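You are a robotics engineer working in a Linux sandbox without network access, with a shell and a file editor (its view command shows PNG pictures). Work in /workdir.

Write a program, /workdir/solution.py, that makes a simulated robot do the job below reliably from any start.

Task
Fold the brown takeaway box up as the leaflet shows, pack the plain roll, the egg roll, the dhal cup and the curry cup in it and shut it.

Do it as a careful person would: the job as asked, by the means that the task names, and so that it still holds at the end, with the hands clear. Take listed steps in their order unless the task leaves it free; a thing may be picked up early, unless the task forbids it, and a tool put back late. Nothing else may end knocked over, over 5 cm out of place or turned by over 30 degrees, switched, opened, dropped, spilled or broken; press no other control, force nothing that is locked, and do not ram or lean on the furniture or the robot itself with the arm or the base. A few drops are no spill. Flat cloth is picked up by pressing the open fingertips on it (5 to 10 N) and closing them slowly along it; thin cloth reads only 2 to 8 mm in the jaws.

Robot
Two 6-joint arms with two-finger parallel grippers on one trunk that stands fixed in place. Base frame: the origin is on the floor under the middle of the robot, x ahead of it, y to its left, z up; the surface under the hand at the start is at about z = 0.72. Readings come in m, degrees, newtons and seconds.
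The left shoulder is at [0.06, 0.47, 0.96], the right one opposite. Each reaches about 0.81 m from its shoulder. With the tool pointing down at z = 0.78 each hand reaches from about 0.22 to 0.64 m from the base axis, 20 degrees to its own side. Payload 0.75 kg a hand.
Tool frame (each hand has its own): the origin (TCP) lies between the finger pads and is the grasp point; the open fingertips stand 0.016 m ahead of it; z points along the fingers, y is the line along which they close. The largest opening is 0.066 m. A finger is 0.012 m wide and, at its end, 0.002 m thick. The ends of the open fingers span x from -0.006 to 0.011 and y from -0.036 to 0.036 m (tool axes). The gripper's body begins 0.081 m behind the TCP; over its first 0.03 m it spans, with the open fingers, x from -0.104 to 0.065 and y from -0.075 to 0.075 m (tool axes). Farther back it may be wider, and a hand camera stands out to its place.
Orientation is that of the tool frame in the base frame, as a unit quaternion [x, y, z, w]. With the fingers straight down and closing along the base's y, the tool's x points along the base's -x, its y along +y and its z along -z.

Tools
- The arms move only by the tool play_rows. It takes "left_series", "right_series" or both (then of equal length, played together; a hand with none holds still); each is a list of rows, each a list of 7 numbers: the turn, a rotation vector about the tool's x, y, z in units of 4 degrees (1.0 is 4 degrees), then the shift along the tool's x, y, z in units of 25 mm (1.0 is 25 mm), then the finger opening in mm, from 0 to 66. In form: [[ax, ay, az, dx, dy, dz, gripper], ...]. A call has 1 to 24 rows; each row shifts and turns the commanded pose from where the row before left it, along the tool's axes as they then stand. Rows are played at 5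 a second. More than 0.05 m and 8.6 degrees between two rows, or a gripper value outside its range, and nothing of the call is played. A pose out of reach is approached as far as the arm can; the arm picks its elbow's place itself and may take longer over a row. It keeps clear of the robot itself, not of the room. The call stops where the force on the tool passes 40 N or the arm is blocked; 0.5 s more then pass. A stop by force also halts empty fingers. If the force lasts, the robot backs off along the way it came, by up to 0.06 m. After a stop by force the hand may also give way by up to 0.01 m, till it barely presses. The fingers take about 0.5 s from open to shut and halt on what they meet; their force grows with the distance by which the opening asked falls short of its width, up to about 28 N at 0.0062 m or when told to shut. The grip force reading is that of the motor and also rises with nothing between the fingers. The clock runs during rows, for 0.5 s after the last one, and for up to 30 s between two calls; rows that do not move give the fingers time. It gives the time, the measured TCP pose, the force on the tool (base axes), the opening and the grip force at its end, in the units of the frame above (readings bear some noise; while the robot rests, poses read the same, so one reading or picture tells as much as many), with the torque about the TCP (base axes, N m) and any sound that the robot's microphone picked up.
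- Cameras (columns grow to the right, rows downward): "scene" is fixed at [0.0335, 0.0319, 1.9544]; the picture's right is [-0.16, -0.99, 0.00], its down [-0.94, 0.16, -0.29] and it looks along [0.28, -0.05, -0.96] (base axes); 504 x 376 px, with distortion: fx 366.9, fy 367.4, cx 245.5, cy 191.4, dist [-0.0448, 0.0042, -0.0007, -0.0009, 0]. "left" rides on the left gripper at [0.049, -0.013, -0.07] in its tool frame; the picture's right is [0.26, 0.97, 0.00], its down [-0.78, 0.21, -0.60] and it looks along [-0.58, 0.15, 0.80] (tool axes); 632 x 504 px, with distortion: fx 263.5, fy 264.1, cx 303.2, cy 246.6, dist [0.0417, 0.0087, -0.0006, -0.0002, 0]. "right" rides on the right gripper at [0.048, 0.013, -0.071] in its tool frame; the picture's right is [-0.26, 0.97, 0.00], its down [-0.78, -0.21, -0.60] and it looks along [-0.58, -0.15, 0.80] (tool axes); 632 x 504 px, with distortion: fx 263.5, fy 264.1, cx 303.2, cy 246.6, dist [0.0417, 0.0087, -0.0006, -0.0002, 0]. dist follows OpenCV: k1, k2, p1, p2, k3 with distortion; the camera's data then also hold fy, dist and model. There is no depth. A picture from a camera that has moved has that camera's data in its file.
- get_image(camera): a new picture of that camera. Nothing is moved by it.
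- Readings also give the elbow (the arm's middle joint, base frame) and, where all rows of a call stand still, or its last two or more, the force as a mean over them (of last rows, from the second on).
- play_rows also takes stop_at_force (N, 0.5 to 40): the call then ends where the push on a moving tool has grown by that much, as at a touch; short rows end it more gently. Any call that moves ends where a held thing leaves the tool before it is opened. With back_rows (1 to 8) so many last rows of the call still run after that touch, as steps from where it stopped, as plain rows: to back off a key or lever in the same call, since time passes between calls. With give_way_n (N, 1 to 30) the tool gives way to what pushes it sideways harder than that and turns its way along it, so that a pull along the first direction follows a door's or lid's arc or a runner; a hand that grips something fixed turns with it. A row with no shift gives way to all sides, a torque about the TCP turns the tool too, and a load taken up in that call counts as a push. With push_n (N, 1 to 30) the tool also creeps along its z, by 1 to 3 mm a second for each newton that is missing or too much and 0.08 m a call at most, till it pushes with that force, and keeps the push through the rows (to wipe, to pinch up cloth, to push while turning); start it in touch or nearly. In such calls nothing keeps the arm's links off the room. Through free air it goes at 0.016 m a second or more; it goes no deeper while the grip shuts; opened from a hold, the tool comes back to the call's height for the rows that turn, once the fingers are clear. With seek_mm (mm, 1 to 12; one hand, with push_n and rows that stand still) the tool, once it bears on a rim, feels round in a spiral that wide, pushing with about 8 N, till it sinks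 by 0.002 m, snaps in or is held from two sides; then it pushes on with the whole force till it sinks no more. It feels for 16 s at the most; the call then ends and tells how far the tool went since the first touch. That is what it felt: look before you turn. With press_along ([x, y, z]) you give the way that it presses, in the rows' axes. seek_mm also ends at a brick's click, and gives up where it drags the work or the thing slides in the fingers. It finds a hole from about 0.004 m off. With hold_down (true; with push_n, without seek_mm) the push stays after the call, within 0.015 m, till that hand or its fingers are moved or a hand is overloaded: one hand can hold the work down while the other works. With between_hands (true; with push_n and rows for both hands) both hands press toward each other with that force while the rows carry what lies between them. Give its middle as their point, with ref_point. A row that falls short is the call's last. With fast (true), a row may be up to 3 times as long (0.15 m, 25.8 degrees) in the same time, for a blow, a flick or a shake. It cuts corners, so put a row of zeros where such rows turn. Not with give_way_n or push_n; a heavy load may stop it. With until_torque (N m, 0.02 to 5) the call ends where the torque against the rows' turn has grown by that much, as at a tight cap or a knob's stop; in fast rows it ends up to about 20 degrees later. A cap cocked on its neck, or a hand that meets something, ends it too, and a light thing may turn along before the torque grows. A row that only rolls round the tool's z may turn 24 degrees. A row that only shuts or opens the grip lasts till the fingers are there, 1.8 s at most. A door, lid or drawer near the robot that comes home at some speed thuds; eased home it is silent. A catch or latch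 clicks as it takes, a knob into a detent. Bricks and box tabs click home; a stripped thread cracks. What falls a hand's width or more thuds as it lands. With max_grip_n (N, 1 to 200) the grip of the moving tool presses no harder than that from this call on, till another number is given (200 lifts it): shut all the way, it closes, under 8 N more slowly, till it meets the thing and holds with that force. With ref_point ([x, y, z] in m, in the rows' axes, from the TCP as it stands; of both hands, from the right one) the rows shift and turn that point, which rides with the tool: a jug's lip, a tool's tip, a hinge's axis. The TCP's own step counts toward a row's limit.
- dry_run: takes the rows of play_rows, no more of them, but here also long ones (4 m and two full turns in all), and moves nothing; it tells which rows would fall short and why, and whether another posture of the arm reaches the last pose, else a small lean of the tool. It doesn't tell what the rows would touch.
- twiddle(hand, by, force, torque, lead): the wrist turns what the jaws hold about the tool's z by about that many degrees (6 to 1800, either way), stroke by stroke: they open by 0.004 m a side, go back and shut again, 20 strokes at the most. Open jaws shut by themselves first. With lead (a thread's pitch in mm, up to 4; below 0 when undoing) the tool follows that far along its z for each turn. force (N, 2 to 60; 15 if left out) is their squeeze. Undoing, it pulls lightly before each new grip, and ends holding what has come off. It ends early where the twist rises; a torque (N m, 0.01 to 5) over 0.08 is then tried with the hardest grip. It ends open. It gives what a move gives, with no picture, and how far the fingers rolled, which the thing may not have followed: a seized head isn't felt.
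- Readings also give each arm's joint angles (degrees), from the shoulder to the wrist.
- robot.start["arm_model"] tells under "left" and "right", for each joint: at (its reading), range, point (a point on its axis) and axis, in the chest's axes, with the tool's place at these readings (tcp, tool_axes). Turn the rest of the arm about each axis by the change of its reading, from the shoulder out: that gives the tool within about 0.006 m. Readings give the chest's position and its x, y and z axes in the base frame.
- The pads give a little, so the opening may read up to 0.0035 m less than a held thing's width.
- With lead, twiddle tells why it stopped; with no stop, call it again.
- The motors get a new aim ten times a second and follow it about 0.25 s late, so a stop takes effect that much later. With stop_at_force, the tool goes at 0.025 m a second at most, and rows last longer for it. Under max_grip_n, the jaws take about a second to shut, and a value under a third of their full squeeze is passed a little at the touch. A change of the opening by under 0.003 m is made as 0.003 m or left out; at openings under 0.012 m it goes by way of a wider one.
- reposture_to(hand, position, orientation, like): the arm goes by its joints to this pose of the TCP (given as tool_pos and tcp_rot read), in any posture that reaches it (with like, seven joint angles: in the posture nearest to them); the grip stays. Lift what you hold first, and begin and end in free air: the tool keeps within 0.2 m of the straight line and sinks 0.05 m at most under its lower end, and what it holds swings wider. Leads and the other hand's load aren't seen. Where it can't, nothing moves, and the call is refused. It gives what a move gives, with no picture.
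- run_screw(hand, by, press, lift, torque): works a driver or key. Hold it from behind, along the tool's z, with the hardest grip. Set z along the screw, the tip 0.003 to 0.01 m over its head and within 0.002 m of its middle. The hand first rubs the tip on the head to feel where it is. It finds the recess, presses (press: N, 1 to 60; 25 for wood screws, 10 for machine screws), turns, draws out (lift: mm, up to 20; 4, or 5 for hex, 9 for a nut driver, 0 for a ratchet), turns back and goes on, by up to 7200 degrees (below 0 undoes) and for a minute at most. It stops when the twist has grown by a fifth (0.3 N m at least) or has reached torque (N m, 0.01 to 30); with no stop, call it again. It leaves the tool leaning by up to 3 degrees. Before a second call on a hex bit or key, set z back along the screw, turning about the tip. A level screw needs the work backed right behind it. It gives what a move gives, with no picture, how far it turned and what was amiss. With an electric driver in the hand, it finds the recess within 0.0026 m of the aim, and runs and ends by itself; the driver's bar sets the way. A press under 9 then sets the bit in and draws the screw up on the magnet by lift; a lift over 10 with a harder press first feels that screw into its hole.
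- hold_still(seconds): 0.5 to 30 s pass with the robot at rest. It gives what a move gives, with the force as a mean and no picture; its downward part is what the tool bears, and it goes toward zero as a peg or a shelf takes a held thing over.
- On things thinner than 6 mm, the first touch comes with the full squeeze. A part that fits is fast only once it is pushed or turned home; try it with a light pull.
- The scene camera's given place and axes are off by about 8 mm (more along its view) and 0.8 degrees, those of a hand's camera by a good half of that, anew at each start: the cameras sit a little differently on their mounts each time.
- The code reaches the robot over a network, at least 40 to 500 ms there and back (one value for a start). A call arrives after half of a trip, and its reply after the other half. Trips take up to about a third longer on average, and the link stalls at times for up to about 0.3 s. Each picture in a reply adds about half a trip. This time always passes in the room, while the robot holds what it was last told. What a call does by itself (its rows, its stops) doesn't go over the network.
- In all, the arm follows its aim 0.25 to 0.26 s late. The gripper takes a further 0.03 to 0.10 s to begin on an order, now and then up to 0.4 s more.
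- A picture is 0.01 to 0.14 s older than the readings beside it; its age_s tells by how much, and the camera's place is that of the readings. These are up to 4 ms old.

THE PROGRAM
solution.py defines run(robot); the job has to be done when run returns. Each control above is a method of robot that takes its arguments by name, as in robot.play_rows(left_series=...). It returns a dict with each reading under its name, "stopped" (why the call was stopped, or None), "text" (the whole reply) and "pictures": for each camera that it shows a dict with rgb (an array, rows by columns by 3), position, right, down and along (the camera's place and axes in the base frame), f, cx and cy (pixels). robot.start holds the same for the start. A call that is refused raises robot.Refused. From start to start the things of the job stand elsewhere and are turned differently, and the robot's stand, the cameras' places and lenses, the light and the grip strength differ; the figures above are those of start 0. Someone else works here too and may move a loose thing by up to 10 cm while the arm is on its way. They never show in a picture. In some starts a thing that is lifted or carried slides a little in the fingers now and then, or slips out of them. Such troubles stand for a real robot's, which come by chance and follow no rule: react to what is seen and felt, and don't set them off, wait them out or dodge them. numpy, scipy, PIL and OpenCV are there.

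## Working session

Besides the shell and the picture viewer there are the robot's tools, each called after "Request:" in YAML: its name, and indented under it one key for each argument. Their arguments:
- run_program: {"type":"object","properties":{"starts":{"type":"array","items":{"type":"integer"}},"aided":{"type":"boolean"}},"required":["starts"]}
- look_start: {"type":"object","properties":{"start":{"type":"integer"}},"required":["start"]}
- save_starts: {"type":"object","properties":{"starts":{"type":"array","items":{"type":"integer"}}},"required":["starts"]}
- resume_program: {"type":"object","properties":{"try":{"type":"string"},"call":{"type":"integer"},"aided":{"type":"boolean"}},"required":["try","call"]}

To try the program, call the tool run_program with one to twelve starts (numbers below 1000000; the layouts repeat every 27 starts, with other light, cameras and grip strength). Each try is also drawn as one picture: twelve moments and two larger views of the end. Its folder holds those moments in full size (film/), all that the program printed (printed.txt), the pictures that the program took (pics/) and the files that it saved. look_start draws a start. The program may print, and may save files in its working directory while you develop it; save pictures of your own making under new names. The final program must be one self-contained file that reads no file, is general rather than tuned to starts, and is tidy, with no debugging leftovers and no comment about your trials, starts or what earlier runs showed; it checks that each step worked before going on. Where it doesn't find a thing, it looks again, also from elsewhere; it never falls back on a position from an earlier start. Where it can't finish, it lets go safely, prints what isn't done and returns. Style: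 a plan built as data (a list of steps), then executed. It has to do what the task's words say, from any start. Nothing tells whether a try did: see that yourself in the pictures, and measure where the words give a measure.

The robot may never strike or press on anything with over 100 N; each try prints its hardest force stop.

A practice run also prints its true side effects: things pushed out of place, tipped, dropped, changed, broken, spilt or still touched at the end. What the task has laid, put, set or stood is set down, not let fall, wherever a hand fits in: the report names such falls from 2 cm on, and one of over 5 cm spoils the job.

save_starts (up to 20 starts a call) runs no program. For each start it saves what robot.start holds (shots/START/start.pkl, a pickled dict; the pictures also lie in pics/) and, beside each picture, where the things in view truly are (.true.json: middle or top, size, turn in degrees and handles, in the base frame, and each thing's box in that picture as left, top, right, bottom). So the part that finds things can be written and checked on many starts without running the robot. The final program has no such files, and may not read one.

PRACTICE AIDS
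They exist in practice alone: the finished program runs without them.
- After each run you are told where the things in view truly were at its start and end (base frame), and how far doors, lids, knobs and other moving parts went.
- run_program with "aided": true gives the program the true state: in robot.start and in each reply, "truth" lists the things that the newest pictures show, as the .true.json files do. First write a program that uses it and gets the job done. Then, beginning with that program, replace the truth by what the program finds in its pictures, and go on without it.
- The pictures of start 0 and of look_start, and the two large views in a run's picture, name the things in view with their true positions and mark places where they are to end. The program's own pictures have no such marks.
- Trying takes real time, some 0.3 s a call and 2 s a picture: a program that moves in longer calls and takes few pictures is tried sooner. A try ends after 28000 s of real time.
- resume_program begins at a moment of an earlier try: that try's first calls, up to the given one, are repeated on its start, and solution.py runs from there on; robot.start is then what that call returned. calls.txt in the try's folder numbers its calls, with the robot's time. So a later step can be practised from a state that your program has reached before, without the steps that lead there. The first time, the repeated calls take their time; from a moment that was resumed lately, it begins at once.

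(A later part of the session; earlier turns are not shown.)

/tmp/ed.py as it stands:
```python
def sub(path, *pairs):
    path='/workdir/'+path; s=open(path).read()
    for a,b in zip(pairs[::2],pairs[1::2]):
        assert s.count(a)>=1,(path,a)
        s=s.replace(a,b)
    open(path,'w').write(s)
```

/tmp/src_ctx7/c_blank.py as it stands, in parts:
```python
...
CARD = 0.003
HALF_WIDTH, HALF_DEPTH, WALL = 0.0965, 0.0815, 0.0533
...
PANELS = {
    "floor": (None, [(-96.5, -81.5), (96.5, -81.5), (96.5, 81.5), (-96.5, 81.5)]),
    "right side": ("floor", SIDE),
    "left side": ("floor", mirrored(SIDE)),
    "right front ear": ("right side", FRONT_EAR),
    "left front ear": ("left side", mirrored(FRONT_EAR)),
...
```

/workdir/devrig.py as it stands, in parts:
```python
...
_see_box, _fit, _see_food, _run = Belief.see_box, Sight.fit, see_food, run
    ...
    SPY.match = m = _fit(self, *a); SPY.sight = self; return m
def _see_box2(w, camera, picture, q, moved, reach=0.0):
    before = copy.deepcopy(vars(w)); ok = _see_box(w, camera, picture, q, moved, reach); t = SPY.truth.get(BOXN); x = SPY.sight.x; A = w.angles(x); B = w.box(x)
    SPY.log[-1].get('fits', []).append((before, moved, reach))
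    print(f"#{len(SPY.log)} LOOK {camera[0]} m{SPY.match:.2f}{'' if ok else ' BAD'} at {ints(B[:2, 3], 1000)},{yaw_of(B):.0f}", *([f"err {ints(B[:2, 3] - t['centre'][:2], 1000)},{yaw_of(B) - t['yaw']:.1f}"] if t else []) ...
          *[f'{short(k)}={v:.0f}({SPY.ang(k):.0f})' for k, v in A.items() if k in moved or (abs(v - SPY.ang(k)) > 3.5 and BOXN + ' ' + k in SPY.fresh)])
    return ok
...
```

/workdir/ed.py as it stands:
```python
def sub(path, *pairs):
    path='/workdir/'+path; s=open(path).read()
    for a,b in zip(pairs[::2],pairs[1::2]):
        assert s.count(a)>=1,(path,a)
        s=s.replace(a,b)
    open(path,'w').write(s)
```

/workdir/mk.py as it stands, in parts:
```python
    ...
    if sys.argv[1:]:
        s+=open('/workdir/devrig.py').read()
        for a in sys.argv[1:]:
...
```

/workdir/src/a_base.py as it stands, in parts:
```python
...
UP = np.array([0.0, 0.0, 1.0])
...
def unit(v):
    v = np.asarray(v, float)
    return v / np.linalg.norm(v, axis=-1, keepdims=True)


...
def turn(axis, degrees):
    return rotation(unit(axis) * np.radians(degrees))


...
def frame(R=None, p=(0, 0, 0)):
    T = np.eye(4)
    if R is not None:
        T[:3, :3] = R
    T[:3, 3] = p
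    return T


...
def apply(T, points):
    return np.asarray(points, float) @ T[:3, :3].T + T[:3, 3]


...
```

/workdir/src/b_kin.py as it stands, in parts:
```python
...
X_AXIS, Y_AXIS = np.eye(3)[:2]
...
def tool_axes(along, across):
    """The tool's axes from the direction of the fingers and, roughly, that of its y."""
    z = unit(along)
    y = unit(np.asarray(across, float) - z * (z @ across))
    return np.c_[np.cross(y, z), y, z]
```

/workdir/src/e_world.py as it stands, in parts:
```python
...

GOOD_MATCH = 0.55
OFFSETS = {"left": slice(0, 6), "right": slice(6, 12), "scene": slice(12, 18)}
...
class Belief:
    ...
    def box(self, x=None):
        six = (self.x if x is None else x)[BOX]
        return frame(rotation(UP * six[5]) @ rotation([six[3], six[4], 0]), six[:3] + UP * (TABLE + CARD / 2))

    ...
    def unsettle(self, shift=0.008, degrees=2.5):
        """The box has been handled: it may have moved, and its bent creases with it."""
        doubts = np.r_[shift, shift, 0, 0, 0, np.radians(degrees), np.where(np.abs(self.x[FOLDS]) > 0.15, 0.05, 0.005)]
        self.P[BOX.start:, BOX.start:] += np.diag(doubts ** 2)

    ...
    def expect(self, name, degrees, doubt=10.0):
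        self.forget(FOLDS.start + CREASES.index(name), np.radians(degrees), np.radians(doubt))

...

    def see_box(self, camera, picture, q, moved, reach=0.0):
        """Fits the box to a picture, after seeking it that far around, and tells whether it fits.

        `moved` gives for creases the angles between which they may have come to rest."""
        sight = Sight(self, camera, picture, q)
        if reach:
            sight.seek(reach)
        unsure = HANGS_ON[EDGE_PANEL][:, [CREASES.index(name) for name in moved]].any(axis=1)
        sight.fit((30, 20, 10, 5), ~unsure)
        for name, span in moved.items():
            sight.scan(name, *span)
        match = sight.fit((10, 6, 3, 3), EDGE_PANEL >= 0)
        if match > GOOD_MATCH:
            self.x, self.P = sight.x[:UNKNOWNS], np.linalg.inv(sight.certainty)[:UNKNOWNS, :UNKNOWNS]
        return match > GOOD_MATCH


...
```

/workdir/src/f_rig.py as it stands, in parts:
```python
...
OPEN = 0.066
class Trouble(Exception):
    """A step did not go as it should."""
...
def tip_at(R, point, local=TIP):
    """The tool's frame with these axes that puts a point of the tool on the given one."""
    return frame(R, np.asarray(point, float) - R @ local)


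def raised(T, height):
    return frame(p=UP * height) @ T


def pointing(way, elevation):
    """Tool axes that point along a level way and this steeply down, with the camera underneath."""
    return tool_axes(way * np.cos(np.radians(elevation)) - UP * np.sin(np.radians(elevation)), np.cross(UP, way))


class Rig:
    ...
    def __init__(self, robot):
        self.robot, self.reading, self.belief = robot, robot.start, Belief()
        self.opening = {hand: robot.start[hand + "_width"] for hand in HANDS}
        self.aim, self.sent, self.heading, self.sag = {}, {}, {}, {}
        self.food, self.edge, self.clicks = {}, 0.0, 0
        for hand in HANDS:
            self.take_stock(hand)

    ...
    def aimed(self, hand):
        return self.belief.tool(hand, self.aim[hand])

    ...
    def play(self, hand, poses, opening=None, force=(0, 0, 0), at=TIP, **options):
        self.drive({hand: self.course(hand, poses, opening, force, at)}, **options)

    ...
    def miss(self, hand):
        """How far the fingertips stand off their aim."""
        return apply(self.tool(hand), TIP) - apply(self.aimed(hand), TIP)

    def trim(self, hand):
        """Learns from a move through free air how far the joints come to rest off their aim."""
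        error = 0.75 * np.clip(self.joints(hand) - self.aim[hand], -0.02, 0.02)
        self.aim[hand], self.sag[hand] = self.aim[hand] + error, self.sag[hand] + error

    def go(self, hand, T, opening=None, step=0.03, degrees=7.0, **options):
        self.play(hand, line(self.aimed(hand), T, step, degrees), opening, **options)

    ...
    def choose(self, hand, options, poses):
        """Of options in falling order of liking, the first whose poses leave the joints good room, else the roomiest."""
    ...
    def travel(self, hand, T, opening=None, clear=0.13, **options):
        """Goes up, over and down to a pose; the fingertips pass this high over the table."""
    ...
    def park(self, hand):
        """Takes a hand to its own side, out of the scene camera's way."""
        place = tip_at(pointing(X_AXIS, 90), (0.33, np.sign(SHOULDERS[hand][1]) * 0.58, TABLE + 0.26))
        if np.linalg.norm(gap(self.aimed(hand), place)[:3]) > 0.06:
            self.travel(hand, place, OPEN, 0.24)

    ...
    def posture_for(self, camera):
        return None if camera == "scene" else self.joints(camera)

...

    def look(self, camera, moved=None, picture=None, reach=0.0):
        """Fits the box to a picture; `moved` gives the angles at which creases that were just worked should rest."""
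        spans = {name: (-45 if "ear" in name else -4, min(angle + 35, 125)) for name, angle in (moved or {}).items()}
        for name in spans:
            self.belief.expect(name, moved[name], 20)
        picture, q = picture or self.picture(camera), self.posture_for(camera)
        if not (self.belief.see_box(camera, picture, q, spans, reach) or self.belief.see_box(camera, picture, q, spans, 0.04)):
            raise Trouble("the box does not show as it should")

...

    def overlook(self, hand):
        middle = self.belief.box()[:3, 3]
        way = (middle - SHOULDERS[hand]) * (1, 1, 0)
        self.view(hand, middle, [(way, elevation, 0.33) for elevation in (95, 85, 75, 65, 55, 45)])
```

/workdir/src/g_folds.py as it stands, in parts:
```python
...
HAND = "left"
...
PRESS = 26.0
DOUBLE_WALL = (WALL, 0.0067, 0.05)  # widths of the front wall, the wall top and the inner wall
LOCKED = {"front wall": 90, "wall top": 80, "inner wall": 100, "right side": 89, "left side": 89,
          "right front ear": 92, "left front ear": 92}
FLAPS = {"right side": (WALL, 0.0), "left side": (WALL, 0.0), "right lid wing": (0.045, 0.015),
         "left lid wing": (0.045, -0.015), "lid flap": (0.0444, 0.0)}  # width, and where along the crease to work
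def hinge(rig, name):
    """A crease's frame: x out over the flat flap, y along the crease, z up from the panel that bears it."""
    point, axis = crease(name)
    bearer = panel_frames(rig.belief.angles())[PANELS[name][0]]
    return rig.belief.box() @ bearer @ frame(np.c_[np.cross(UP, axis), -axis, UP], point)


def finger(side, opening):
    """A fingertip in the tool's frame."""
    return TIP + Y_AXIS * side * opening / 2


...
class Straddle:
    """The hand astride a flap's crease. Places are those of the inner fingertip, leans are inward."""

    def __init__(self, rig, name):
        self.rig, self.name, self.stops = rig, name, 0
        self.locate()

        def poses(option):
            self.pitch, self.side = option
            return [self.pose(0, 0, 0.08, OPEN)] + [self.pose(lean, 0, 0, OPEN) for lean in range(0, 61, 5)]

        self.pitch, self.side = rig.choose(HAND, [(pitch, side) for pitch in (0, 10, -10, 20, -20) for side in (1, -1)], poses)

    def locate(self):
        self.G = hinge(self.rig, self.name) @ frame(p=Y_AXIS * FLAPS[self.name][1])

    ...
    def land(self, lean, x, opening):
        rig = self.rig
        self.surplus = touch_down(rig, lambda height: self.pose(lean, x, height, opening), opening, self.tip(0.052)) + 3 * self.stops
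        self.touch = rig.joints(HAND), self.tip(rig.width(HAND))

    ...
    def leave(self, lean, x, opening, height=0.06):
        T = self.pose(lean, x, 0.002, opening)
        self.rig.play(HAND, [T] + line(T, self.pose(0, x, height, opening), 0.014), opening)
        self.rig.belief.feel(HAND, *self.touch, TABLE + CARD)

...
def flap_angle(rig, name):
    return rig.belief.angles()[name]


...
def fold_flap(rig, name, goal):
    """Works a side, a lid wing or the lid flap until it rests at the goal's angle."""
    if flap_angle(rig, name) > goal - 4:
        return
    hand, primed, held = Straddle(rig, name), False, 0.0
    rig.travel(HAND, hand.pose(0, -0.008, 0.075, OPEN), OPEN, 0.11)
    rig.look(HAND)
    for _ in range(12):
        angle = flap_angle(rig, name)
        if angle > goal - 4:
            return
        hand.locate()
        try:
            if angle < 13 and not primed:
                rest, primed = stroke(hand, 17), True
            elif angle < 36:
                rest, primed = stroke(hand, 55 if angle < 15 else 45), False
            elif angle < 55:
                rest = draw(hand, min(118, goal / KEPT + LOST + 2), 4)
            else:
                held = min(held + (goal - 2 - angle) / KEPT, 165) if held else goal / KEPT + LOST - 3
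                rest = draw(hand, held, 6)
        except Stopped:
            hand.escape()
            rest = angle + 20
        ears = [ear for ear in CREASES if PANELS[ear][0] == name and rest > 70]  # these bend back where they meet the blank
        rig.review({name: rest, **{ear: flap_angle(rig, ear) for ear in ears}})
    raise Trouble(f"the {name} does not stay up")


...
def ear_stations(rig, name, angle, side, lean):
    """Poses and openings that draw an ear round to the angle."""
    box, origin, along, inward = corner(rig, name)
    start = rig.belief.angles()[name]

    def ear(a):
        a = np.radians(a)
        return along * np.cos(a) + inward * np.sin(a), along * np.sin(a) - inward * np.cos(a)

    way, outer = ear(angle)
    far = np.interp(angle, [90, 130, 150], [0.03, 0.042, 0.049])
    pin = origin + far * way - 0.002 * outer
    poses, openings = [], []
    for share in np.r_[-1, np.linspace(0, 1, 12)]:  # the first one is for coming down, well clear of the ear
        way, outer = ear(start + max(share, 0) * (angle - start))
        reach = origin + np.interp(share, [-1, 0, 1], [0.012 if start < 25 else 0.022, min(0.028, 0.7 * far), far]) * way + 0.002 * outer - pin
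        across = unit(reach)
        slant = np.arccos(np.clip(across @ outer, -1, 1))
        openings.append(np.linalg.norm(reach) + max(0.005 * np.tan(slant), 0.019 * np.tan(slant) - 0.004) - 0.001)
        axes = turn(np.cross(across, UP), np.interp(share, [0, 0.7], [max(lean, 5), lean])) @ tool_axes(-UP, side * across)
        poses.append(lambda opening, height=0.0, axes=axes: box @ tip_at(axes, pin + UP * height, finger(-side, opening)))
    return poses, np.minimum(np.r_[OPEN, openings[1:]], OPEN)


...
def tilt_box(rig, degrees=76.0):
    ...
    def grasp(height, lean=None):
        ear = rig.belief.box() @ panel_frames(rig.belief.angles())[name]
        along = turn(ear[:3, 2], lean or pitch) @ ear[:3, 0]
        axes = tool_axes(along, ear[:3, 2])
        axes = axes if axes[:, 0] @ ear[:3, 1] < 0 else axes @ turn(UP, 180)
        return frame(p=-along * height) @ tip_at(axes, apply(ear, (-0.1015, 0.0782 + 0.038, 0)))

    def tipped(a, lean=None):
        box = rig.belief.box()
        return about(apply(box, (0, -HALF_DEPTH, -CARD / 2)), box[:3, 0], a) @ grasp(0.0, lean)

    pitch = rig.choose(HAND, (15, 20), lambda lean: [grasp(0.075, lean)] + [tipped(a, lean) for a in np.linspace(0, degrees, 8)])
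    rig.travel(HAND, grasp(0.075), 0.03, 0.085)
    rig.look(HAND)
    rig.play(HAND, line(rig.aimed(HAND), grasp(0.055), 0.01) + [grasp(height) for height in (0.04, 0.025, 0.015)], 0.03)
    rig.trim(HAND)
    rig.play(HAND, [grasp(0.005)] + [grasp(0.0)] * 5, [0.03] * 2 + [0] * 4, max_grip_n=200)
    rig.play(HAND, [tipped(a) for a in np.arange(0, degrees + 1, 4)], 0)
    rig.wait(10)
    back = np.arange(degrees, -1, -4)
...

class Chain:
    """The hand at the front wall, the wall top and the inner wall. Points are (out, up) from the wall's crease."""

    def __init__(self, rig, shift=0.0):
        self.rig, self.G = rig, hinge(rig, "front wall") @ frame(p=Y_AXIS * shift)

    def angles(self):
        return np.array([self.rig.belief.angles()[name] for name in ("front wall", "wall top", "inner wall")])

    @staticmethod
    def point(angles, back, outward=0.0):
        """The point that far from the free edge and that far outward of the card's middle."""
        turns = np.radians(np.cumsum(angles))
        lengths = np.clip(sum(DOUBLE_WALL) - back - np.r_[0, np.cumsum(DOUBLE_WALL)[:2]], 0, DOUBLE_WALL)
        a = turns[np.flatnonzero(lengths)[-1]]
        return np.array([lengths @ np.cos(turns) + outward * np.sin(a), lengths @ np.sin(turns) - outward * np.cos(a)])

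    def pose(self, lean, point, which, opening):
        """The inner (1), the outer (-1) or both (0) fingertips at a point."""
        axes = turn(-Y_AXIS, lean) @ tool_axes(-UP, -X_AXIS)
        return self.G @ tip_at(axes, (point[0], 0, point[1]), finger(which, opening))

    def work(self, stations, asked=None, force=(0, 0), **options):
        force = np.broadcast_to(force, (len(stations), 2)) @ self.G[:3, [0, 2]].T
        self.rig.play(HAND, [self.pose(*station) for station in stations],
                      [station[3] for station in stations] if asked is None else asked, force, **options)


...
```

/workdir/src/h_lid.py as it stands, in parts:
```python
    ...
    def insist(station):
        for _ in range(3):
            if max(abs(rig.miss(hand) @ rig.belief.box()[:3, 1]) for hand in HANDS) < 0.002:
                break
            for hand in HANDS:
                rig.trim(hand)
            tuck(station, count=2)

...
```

```bash
cd /workdir; python3 - <<'E'
from ed import sub
s=open('src/g_folds.py').read()
s=s[:s.index('class Chain:')]+'''FRONT = ("front wall", "wall top", "inner wall")


def front_angles(rig):
    return np.array([flap_angle(rig, name) for name in FRONT])


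def on_front(angles, along, outward=CARD / 2):
    """The point (out, up) that far along the inner wall from its crease and that far outward of the card's middle."""
    turns = np.radians(np.cumsum(angles))
    lengths = np.array([WALL, WALL_TOP, along])
    return np.array([lengths @ np.cos(turns) + outward * np.sin(turns[-1]), lengths @ np.sin(turns) - outward * np.cos(turns[-1])])


def sweep_front(rig):
    """The left hand holds a side upright as a stop for the front wall; the right sweeps the front panels up and over the ears."""
    def sweeper(angles, outward=0.005, axes=None):
        out, up = on_front(angles, 0.02, outward)
        return tip_at(chosen if axes is None else axes, apply(hinge(rig, "front wall"), (out, -0.06, up)))

    def sweep(path, normal):
        a = np.radians(np.sum(path, axis=1) - 14)
        force = normal * np.c_[-np.sin(a), np.cos(a)] @ hinge(rig, "front wall")[:3, [0, 2]].T
        rig.play("right", [sweeper(angles) for angles in path], 0, force)

    start = front_angles(rig)
    upright, over = start * (0, 1, 1) + (90, 4, 3), (90, 90, max(start[2], 0) + 8)
    ways = [turn(UP, slant) @ rig.belief.box()[:3, 1] for slant in (0, -15, 15, -30, 30)]
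    chosen = rig.choose("right", [pointing(way, elevation) for elevation in (45, 50, 40, 55, 35) for way in ways],
                        lambda axes: [sweeper(start, 0.028, axes) @ frame(p=-UP * 0.06)] + [sweeper(angles, 0.005, axes) for angles in (start, upright, over)])
    stop = Straddle(rig, "left side", -0.015, (20, 26, 14), 10)
    rig.travel(HAND, stop.pose(0, -0.012, 0.075, 0.045), 0.045, 0.13)
    rig.look(HAND)
    above = sweeper(start, 0.028)[:3, 3] + UP * 0.1 - rig.belief.box()[:3, 1] * 0.06
    rig.travel("right", tip_at(pointing(unit(chosen[:, 2] * (1, 1, 0)), 70), above), 0, 0.15)
    rig.look("right")
    rig.go("right", raised(sweeper(start, 0.028), 0.04) @ frame(p=-UP * 0.06))
    rig.trim("right")
    rig.look("right")
    stop.locate()
    stop.land(2, -0.005, 0.04)
    stop.work([(5, -0.003, opening) for opening in (0.03, 0.02, 0.012, 0.006, 0.004, 0.004)], [0.03, 0.02, 0.012, 0, 0, 0], 20, max_grip_n=20)
    rig.go("right", sweeper(start, 0.028) @ frame(p=-UP * 0.05))
    rig.go("right", sweeper(start, 0.028), step=0.012)
    rig.trim("right")
    rig.go("right", sweeper(start, 0.012), step=0.008)
    sweep(np.linspace(start, upright, 12), 4 if start[1] < 20 else 7)
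    sweep(np.linspace(upright, over, 14), 10.5)
    rig.insist("right", lambda: sweep([over] * 3, 10.5), UP, 0.003)
    stop.work([(2, -0.003, opening) for opening in (0.01, 0.02, 0.024)], press=[14, 8, 4])
    stop.leave(2, -0.003, 0.024, 0.085)
    for name, angle in zip(FRONT, over):
        rig.belief.expect(name, angle, 6)


def squeeze_front(rig):
    """The left hand takes the inner wall over from the right, bends it down and squeezes it till its tabs are in their slots."""
    def pose(lean, point, which, opening):
        """The inner (1), the outer (-1) or both (0) fingertips at a point."""
        axes = turn(-Y_AXIS, lean) @ tool_axes(-UP, -X_AXIS)
        return hinge(rig, "front wall") @ tip_at(axes, (point[0], 0.03, point[1]), finger(which, opening))

    def work(stations, asked=None, down=0.0, **options):
        rig.play(HAND, [pose(*station) for station in stations], [station[3] for station in stations] if asked is None else asked,
                 np.multiply.outer(np.broadcast_to(down, len(stations)), -UP), **options)

    def spot(slope, along):
        return on_front((90, 92, slope - 2), along)

    def astride(*stations):
        """The outer fingertip on the front wall; openings and heights are in mm."""
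        return [(lean, (0.001, height / 1000), -1, opening / 1000) for opening, height, lean in stations]

    rig.go(HAND, pose(42, spot(8, 0.024) + (-0.02, 0.04), 1, 0.03), 0.03)
    rig.belief.unsettle(0.003, 1)
    rig.glance(HAND)
    first, clicks = on_front(front_angles(rig), 0.024), rig.clicks
    slope = max(sum(front_angles(rig)) - 176, 10)
    work([(42, first + (0, height), 1, 0.03) for height in (0.025, 0.012)])
    rig.trim(HAND)
    work([(42, first + (0, height), 1, 0.03) for height in (0.006, 0.002, 0)] + [(42, spot(slope, 0.024), 1, 0.03)] * 2, down=[0, 0, 4, 8, 8])
    rig.go("right", raised(rig.aimed("right"), 0.02) @ frame(p=-UP * 0.02), step=0.008)
    rig.go("right", raised(rig.aimed("right"), 0.06) @ frame(p=-UP * 0.13))
    work([(lean, spot(slope, 0.024), 1, 0.05) for lean in np.linspace(42, -14, 11)], down=11)
    lower = [(-14, spot(max(slope, s), along), 1, 0.048) for s, along in ((14, 0.028), (18, 0.032), (22, 0.036), (22, 0.036))]
    work(lower, down=9, max_grip_n=200)
    if not rig.insist(HAND, lambda: work(lower[-1:] * 3, down=9), UP, 0.004):
        raise Trouble("the inner wall does not go down")
    work(astride((43, 26, -12), (40, 23, -9), (37.5, 21, -5), (35, 19, 0), (33, 17.5, 4), (31, 16, 6)), down=[7, 7, 6, 6, 5, 4])
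    work(astride((29, 14, 6), (29, 12, 6), (29, 10, 6)), down=2)
    work(astride((25, 10, 6), (21, 10, 5), (18, 10, 4), (14, 10, 2), (11, 10, 0), (9, 10, -1)), [0.024, 0.018, 0.012, 0, 0, 0])
    for _ in range(3):
        work(astride((9, 9, 2), (9, 7, 5), (9, 4, 5), (9, 3, 5)), 0, [4, 12, 20, 20])
        if rig.clicks > clicks:
            break
        work(astride((9, 6, 2), (12, 10, 0), (12, 14, 0), (9, 14, -2)), [0, 0.014, 0.014, 0])
    if rig.clicks > clicks:
        work(astride((9, 6, 2), (9, 8, 0), (9, 8, 0)), [0, 0.03, 0.03])
        work([(0, (-0.0033, height), 0, 0.04) for height in (0.02, 0.04, 0.06, 0.08, 0.1)])
    else:
        work([(0, (-0.004, height), 0, opening) for height, opening in
              ((0.008, 0.02), (0.008, 0.035), (0.01, 0.05), (0.012, OPEN), (0.02, OPEN), (0.035, OPEN), (0.055, OPEN), (0.08, OPEN), (0.11, OPEN))])
        raise Trouble("the tabs did not click")


def roll_over(rig):
    """Folds the wall top and the inner wall over the front ears."""
    if flap_angle(rig, "wall top") > 10:
        rig.overlook(HAND)
        rig.review({"front wall": 55, "wall top": 54, "inner wall": 45})
    sweep_front(rig)
    squeeze_front(rig)
    for name, angle in LOCKED.items():
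        rig.belief.expect(name, angle, 1.5)
    rig.review()
    rig.park("right")
'''
open('src/g_folds.py','w').write(s)
sub('src/g_folds.py','DOUBLE_WALL = (WALL, 0.0067, 0.05)  # widths of the front wall, the wall top and the inner wall\n','WALL_TOP = 0.0067\n',
'''    def __init__(self, rig, name):
        self.rig, self.name, self.stops = rig, name, 0
''','''    def __init__(self, rig, name, shift=0.0, pitches=(0, 10, -10, 20, -20), steepest=60):
        self.rig, self.name, self.shift, self.stops = rig, name, FLAPS[name][1] + shift, 0
''','for lean in range(0, 61, 5)]','for lean in range(0, steepest + 1, 5)]',
'[(pitch, side) for pitch in (0, 10, -10, 20, -20) for side in (1, -1)]','product(pitches, (1, -1))',
'frame(p=Y_AXIS * FLAPS[self.name][1])','frame(p=Y_AXIS * self.shift)',
'if PANELS[ear][0] == name and rest > 70]','if PANELS[ear][0] == name and held > 141]',
'''    far = np.interp(angle, [90, 130, 150], [0.03, 0.042, 0.049])
''','''    far = np.interp(angle, [90, 130, 150], [np.interp(flap_angle(rig, PANELS[name][0]), [70, 80], [0.03, 0.04]), 0.042, 0.049])
''','pitch = rig.choose(HAND, (15, 20), lambda','pitch = rig.choose(HAND, (15, 20, 0, 5, 10, -5), lambda',
'along = turn(ear[:3, 2], lean or pitch) @ ear[:3, 0]','along = turn(ear[:3, 2], pitch if lean is None else lean) @ ear[:3, 0]')
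sub('src/e_world.py','''    def see_box(self, camera, picture, q, moved, reach=0.0):''','''    def see_box(self, camera, picture, q, moved, reach, least):''',
'''        if match > GOOD_MATCH:''','''        if match > least:''','return match > GOOD_MATCH','return match > least','GOOD_MATCH = 0.55','FAIR_MATCH, GOOD_MATCH = 0.55, 0.7  # shares of the outline that have to show')
s=open('src/f_rig.py').read()
a=s.index('    def look(self'); b=s.index('    def overlook')
s=s[:a]+'''    def glance(self, camera, moved=None, picture=None, reaches=(0.0,), least=GOOD_MATCH):
        """Fits the box to a picture and tells whether it fits; `moved` gives the angles at which creases that were just worked should rest."""
        spans = {name: (-45 if "ear" in name else -4, min(angle + 35, 125)) for name, angle in (moved or {}).items()}
        for name in spans:
            self.belief.expect(name, moved[name], 20)
        picture, q = picture or self.picture(camera), self.posture_for(camera)
        return any(self.belief.see_box(camera, picture, q, spans, reach, least) for reach in reaches)

    def look(self, camera, moved=None, picture=None, reach=0.0):
        if not self.glance(camera, moved, picture, (reach, 0.04), FAIR_MATCH):
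            raise Trouble("the box does not show as it should")

    def review(self, moved=None, camera="left"):
        """Looks at the box after handling it; from higher up if it does not show well from where the hand is."""
        self.belief.unsettle()
        if not self.glance(camera, moved, reaches=(0.0, 0.04)):
            self.belief.unsettle(0.02, 8)
            self.overlook(camera)
            self.look(camera, moved, reach=0.08)

'''+s[b:]
s=s.replace('''    def go(self, hand, T''','''    def insist(self, hand, again, way, allowed):
        """Presses harder, by trimming and moving again, till the fingertips are that near their aim along a way. Tells whether they are."""
        for _ in range(3):
            if abs(self.miss(hand) @ way) < allowed:
                return True
            self.trim(hand)
            again()
        return abs(self.miss(hand) @ way) < 2 * allowed

    def go(self, hand, T''')
open('src/f_rig.py','w').write(s)
sub('devrig.py','def _see_box2(w, camera, picture, q, moved, reach=0.0):','def _see_box2(w, camera, picture, q, moved, reach, least):','_see_box(w, camera, picture, q, moved, reach)','_see_box(w, camera, picture, q, moved, reach, least)')
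E
sed -n 26,31p fake.py | cut -c1-200; python3 sm.py 70/17 c24-65 'land|leave|draw \||touch|travel' | cut -c1-110;  python3 sm.py 70/0 c94-100
```

```text
    robot=R(); Rig=g['Rig']
    def look(s,c,moved=None,picture=None,reach=0):
        robot.n+=1
        for k,v in (moved or {}).items(): s.belief.expect(k,v+(4 if 'ear' in k else 2 if v>45 else 0),1)
    Rig.look=look; Rig.picture=lambda s,c:None; Rig.trim=lambda s,h:None; g['Belief'].feel=lambda *a:None
    def find_mounts(rig):
#26 LOOK l m0.79 at 422,204,-3 err 5,-3,-0.0
#29 work<stroke l 121,-1,1 e1,-1,1 F1,0,16 w58.2/9 |
#30 work<stroke l 121,-1,2 e0,-1,1 F11,-3,25 w58.2/9 |
#31 work<stroke l 114,-1,11 e-5,-1,1 F16,-3,25 w55.4/12 | box=411,206,-1 RS=19
#32 work<stroke l 120,-2,3 e-5,-2,1 F-13,6,26 w66.0/0 | RS=4
#34 LOOK l m0.78 at 416,203,-2 err 5,-3,-0.2 RS=4(4)
#37 work<stroke l 120,0,1 e0,0,1 F8,-2,15 w58.2/9 |
#38 work<stroke l 120,1,2 e-1,1,1 F11,-4,26 w58.2/9 |
#39 work<stroke l 101,-2,25 e-7,-2,0 F6,0,26 w48.8/14 | box=399,204,1 RS=58
#40 work<stroke l 118,0,16 e-4,0,1 F-7,3,23 w65.1/0 | box=401,208,-2 RS=26
#42 LOOK l m1.00 at 406,204,-2 err 6,-4,-0.1 RS=25(26)
#45 work<stroke l 116,0,1 e-2,0,1 F6,-1,18 w50.8/9 |
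#46 work<stroke l 115,0,1 e-5,0,0 F-5,7,25 w50.8/9 |
#47 work<stroke l 106,-1,17 e-7,-1,-2 F4,1,26 w37.0/5 | box=395,207,-1 RS=83
#48 work<stroke l 107,-2,14 e0,0,0 F0,-1,4 w36.1/0 | RS=77 >> row 2 : the held thing left the tool
#49 work<stroke l 123,0,13 e-4,0,1 F-5,3,24 w65.1/0 | RS=46
#51 LOOK l m1.00 at 399,204,-1 err 5,-4,-0.3 RS=45(46)
#54 work<draw l 94,1,5 e0,1,2 F3,-1,5 w3.7/2 | box=390,208,0 RS=112
#55 draw |
#56 work<draw l 106,1,3 e-2,1,1 F-9,4,10 w34.3/1 | box=387,208,0 RS=64
#58 LOOK l m0.77 at 394,207,-1 err 7,-1,-0.5 RS=66(64)
#61 work<draw l 70,0,12 e2,0,2 F4,-2,22 w23.0/1 | box=385,209,0 RBE=-2 RFE=-2 RS=136
#62 draw |
#63 work<draw l 84,1,2 e-1,1,0 F-8,3,12 w56.8/0 | box=382,210,0 RS=80
#65 LOOK l m0.95 at 388,206,-0 err 6,-4,-0.3 RS=79(80) RFE=-1(-1) RBE=0(-1)
== 2 set the blank square (after #65, 172s)
#94 touch_down<land l -118,-1,10 e1,0,0 F-3,2,2 w62.9/0 |
#95 touch_down<land l -120,1,1 e1,1,0 F1,1,16 w63.1/1 |
#96 work<stroke l -108,1,1 e8,1,0 F2,-1,18 w40.3/6 | LS=46
#97 work<stroke l -120,3,1 e5,3,0 F6,-2,5 w35.6/2 | box=425,290,-1 LS=43
#98 work<stroke l -120,3,4 e0,0,0 F0,-1,6 w35.2/0 | LS=52 >> row 5 : the force on the tool passed its limit at 40 N (the readings are from after the 
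#99 escape l -121,2,5 e-2,2,-1 F-3,1,2 w41.8/2 | box=427,289,-1 LS=44
#100 escape l -134,1,10 e0,1,0 F4,-1,-4 w65.8/0 | box=429,289,-1 LS=28
```

```bash
cd /workdir && ls && wc -l src/*.py && cat fake.py
```

```text
a_.py
an1.pkl
an1.py
an2.py
an3.py
an4.py
an5.py
an6.py
bot0.py
bot1.py
dbg.py
dev.py
devrig.py
ed.py
evs.py
fake.py
fitfinger.py
flap0.py
last.sh
lib0.py
mk.py
montage.py
mounts.pkl
old
ov.py
pics
pics.py
r_state.py
res.py
runs
shots
sm.py
solution.py
src
start0
t1.py
t10.py
t11.py
t12.py
t13.py
t14.py
t15.py
t16.py
t17.py
t18.py
t19.py
t2.py
t3.py
t4.py
t5.py
t6.py
t7.py
t8.py
t9.py
trk0.py
tt.py
v
  136 src/a_base.py
   66 src/b_kin.py
   55 src/c_blank.py
  148 src/d_track.py
  103 src/e_find.py
  156 src/e_world.py
  262 src/f_rig.py
  412 src/g_folds.py
  145 src/h_lid.py
  229 src/i_pack.py
  110 src/j_plan.py
 1822 total
"""fake.py [layouts] : runs the plan on an ideal kinematic stand-in, to catch code and reach errors."""
import sys,os,pickle,time,traceback,numpy as np
import dev,mk
def trial(i,tweak=None):
    g={}; exec(compile(mk.source(),'solution.py','exec'),g); st=dev.start(i); tr=dev.truth(i); notes=[]; low={}
    class R:
        class Refused(Exception): pass
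        def __init__(s):
            s.start=st; s.r={k:v for k,v in st.items() if k!='pictures'}; s.q={h:g['joints_of'](s.r,h) for h in g['HANDS']}; s.cmd={h:g['links'](h,s.q[h])[0] for h in s.q}
            s.r.update(stopped=None,text='click'); s.n=0; s.item=None
        def play_rows(s,**kw):
            s.n+=1
            for h in g['HANDS']:
                for row in kw.get(h+'_series',[]):
                    row=np.array(row); assert np.linalg.norm(row[:3])*4<8.6 and np.linalg.norm(row[3:6])*25<50
                    s.cmd[h]=s.cmd[h]@g['nudge'](np.r_[row[3:6]*.025,np.radians(row[:3]*4)])
                    q=g['solve_joints'](h,s.cmd[h],s.q[h]); assert q is not None,'reach'; s.q[h]=q; s.r[h+'_width']=max(row[6]/1000,s.item or 0.003)
                    key=(cur[0],h[0]); low[key]=min(low.get(key,99),g['joint_room'](q))
                    pts=g['apply'](s.cmd[h],[(x,y,-.081) for x in(-.104,.065) for y in(-.075,.075)]+[(.0,y*(row[6]/2000+.02),-.03) for y in(-1,1)])
                    if ((pts[:,0]<0.185)&(pts[:,2]<0.845)).any(): notes.append(cur[0]+' STAND')
                    if (pts[:,0]>0.64+(pts[:,2]-.72)*.3).any() and s.cmd[h][1,3]>0.05: notes.append(cur[0]+' FAR%.2f'%0)
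                s.r[h+'_joint angles']=list(np.insert(np.degrees(s.q[h]*([-1,1,1,-1,1,-1] if h=='left' else 1)),2,0))
            s.r['left_force']=[0,0,17]
            return dict(s.r)
        def hold_still(s,**kw): s.n+=1; return dict(s.r)
    robot=R(); Rig=g['Rig']
    def look(s,c,moved=None,picture=None,reach=0):
        robot.n+=1
        for k,v in (moved or {}).items(): s.belief.expect(k,v+(4 if 'ear' in k else 2 if v>45 else 0),1)
    Rig.look=look; Rig.picture=lambda s,c:None; Rig.trim=lambda s,h:None; g['Belief'].feel=lambda *a:None
    def find_mounts(rig):
        for h in g['HANDS']: rig.belief.mounts[h]=g['inverse'](g['links'](h,rig.joints(h))[0])@g['Picture'](st['pictures'][h]).pose; rig.park(h)
    def find_box(rig):
        b=tr['brown takeaway box']; rig.belief.place_box(g['on_table'](*b['centre'][:2],b['yaw'])); p=g['Picture'](st['pictures']['scene']); rig.edge=g['near_edge'](p,p.pose)
        rig.food={n:g['on_table'](*tr[n]['centre'][:2],tr[n]['yaw'],.72) for n in g['FOOD']}
    pick,put,reach=g['pick_up'],g['put_down'],g['into_reach']
    def pick_up(rig,h,n,way): robot.item=g['width_of'](n); notes.append(f"{n[0]}:{h[0]}{way[1]},{way[2]}c{1000*g['finger_room'](rig,n,rig.food[n]@g['holding'](n,*way)):.0f}"); pick(rig,h,n,way)
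    def put_down(*a): put(*a); robot.item=None
    g.update(find_mounts=find_mounts,find_box=find_box,see_food=lambda *a:True,pick_up=pick_up,put_down=put_down)
    cur=['']; rig=Rig(robot); t0=time.time()
    for k,(title,f,*a) in enumerate(g['PLAN']):
        cur[0]=str(k); b=rig.belief.box()
        try: f(rig,*a)
        except Exception as e:
            notes.append(f'FAIL {k} {title}: {e} '+' '.join(f'{x.name}:{x.lineno}' for x in traceback.extract_tb(e.__traceback__)[1:])); break
        if np.abs(b-rig.belief.box()).max()>1e-3 and k: notes.append('%d->%.2f,%.2f'%(k,*rig.belief.box()[:2,3]))
    print(i,robot.n,'%.0fs'%(time.time()-t0),*dict.fromkeys(notes),'| tight',*[f'{k}{h}:{v:.0f}' for (k,h),v in low.items() if v<7],flush=True)
if __name__=='__main__':
    for i in map(int,sys.argv[1:] or range(27)): trial(i)
```

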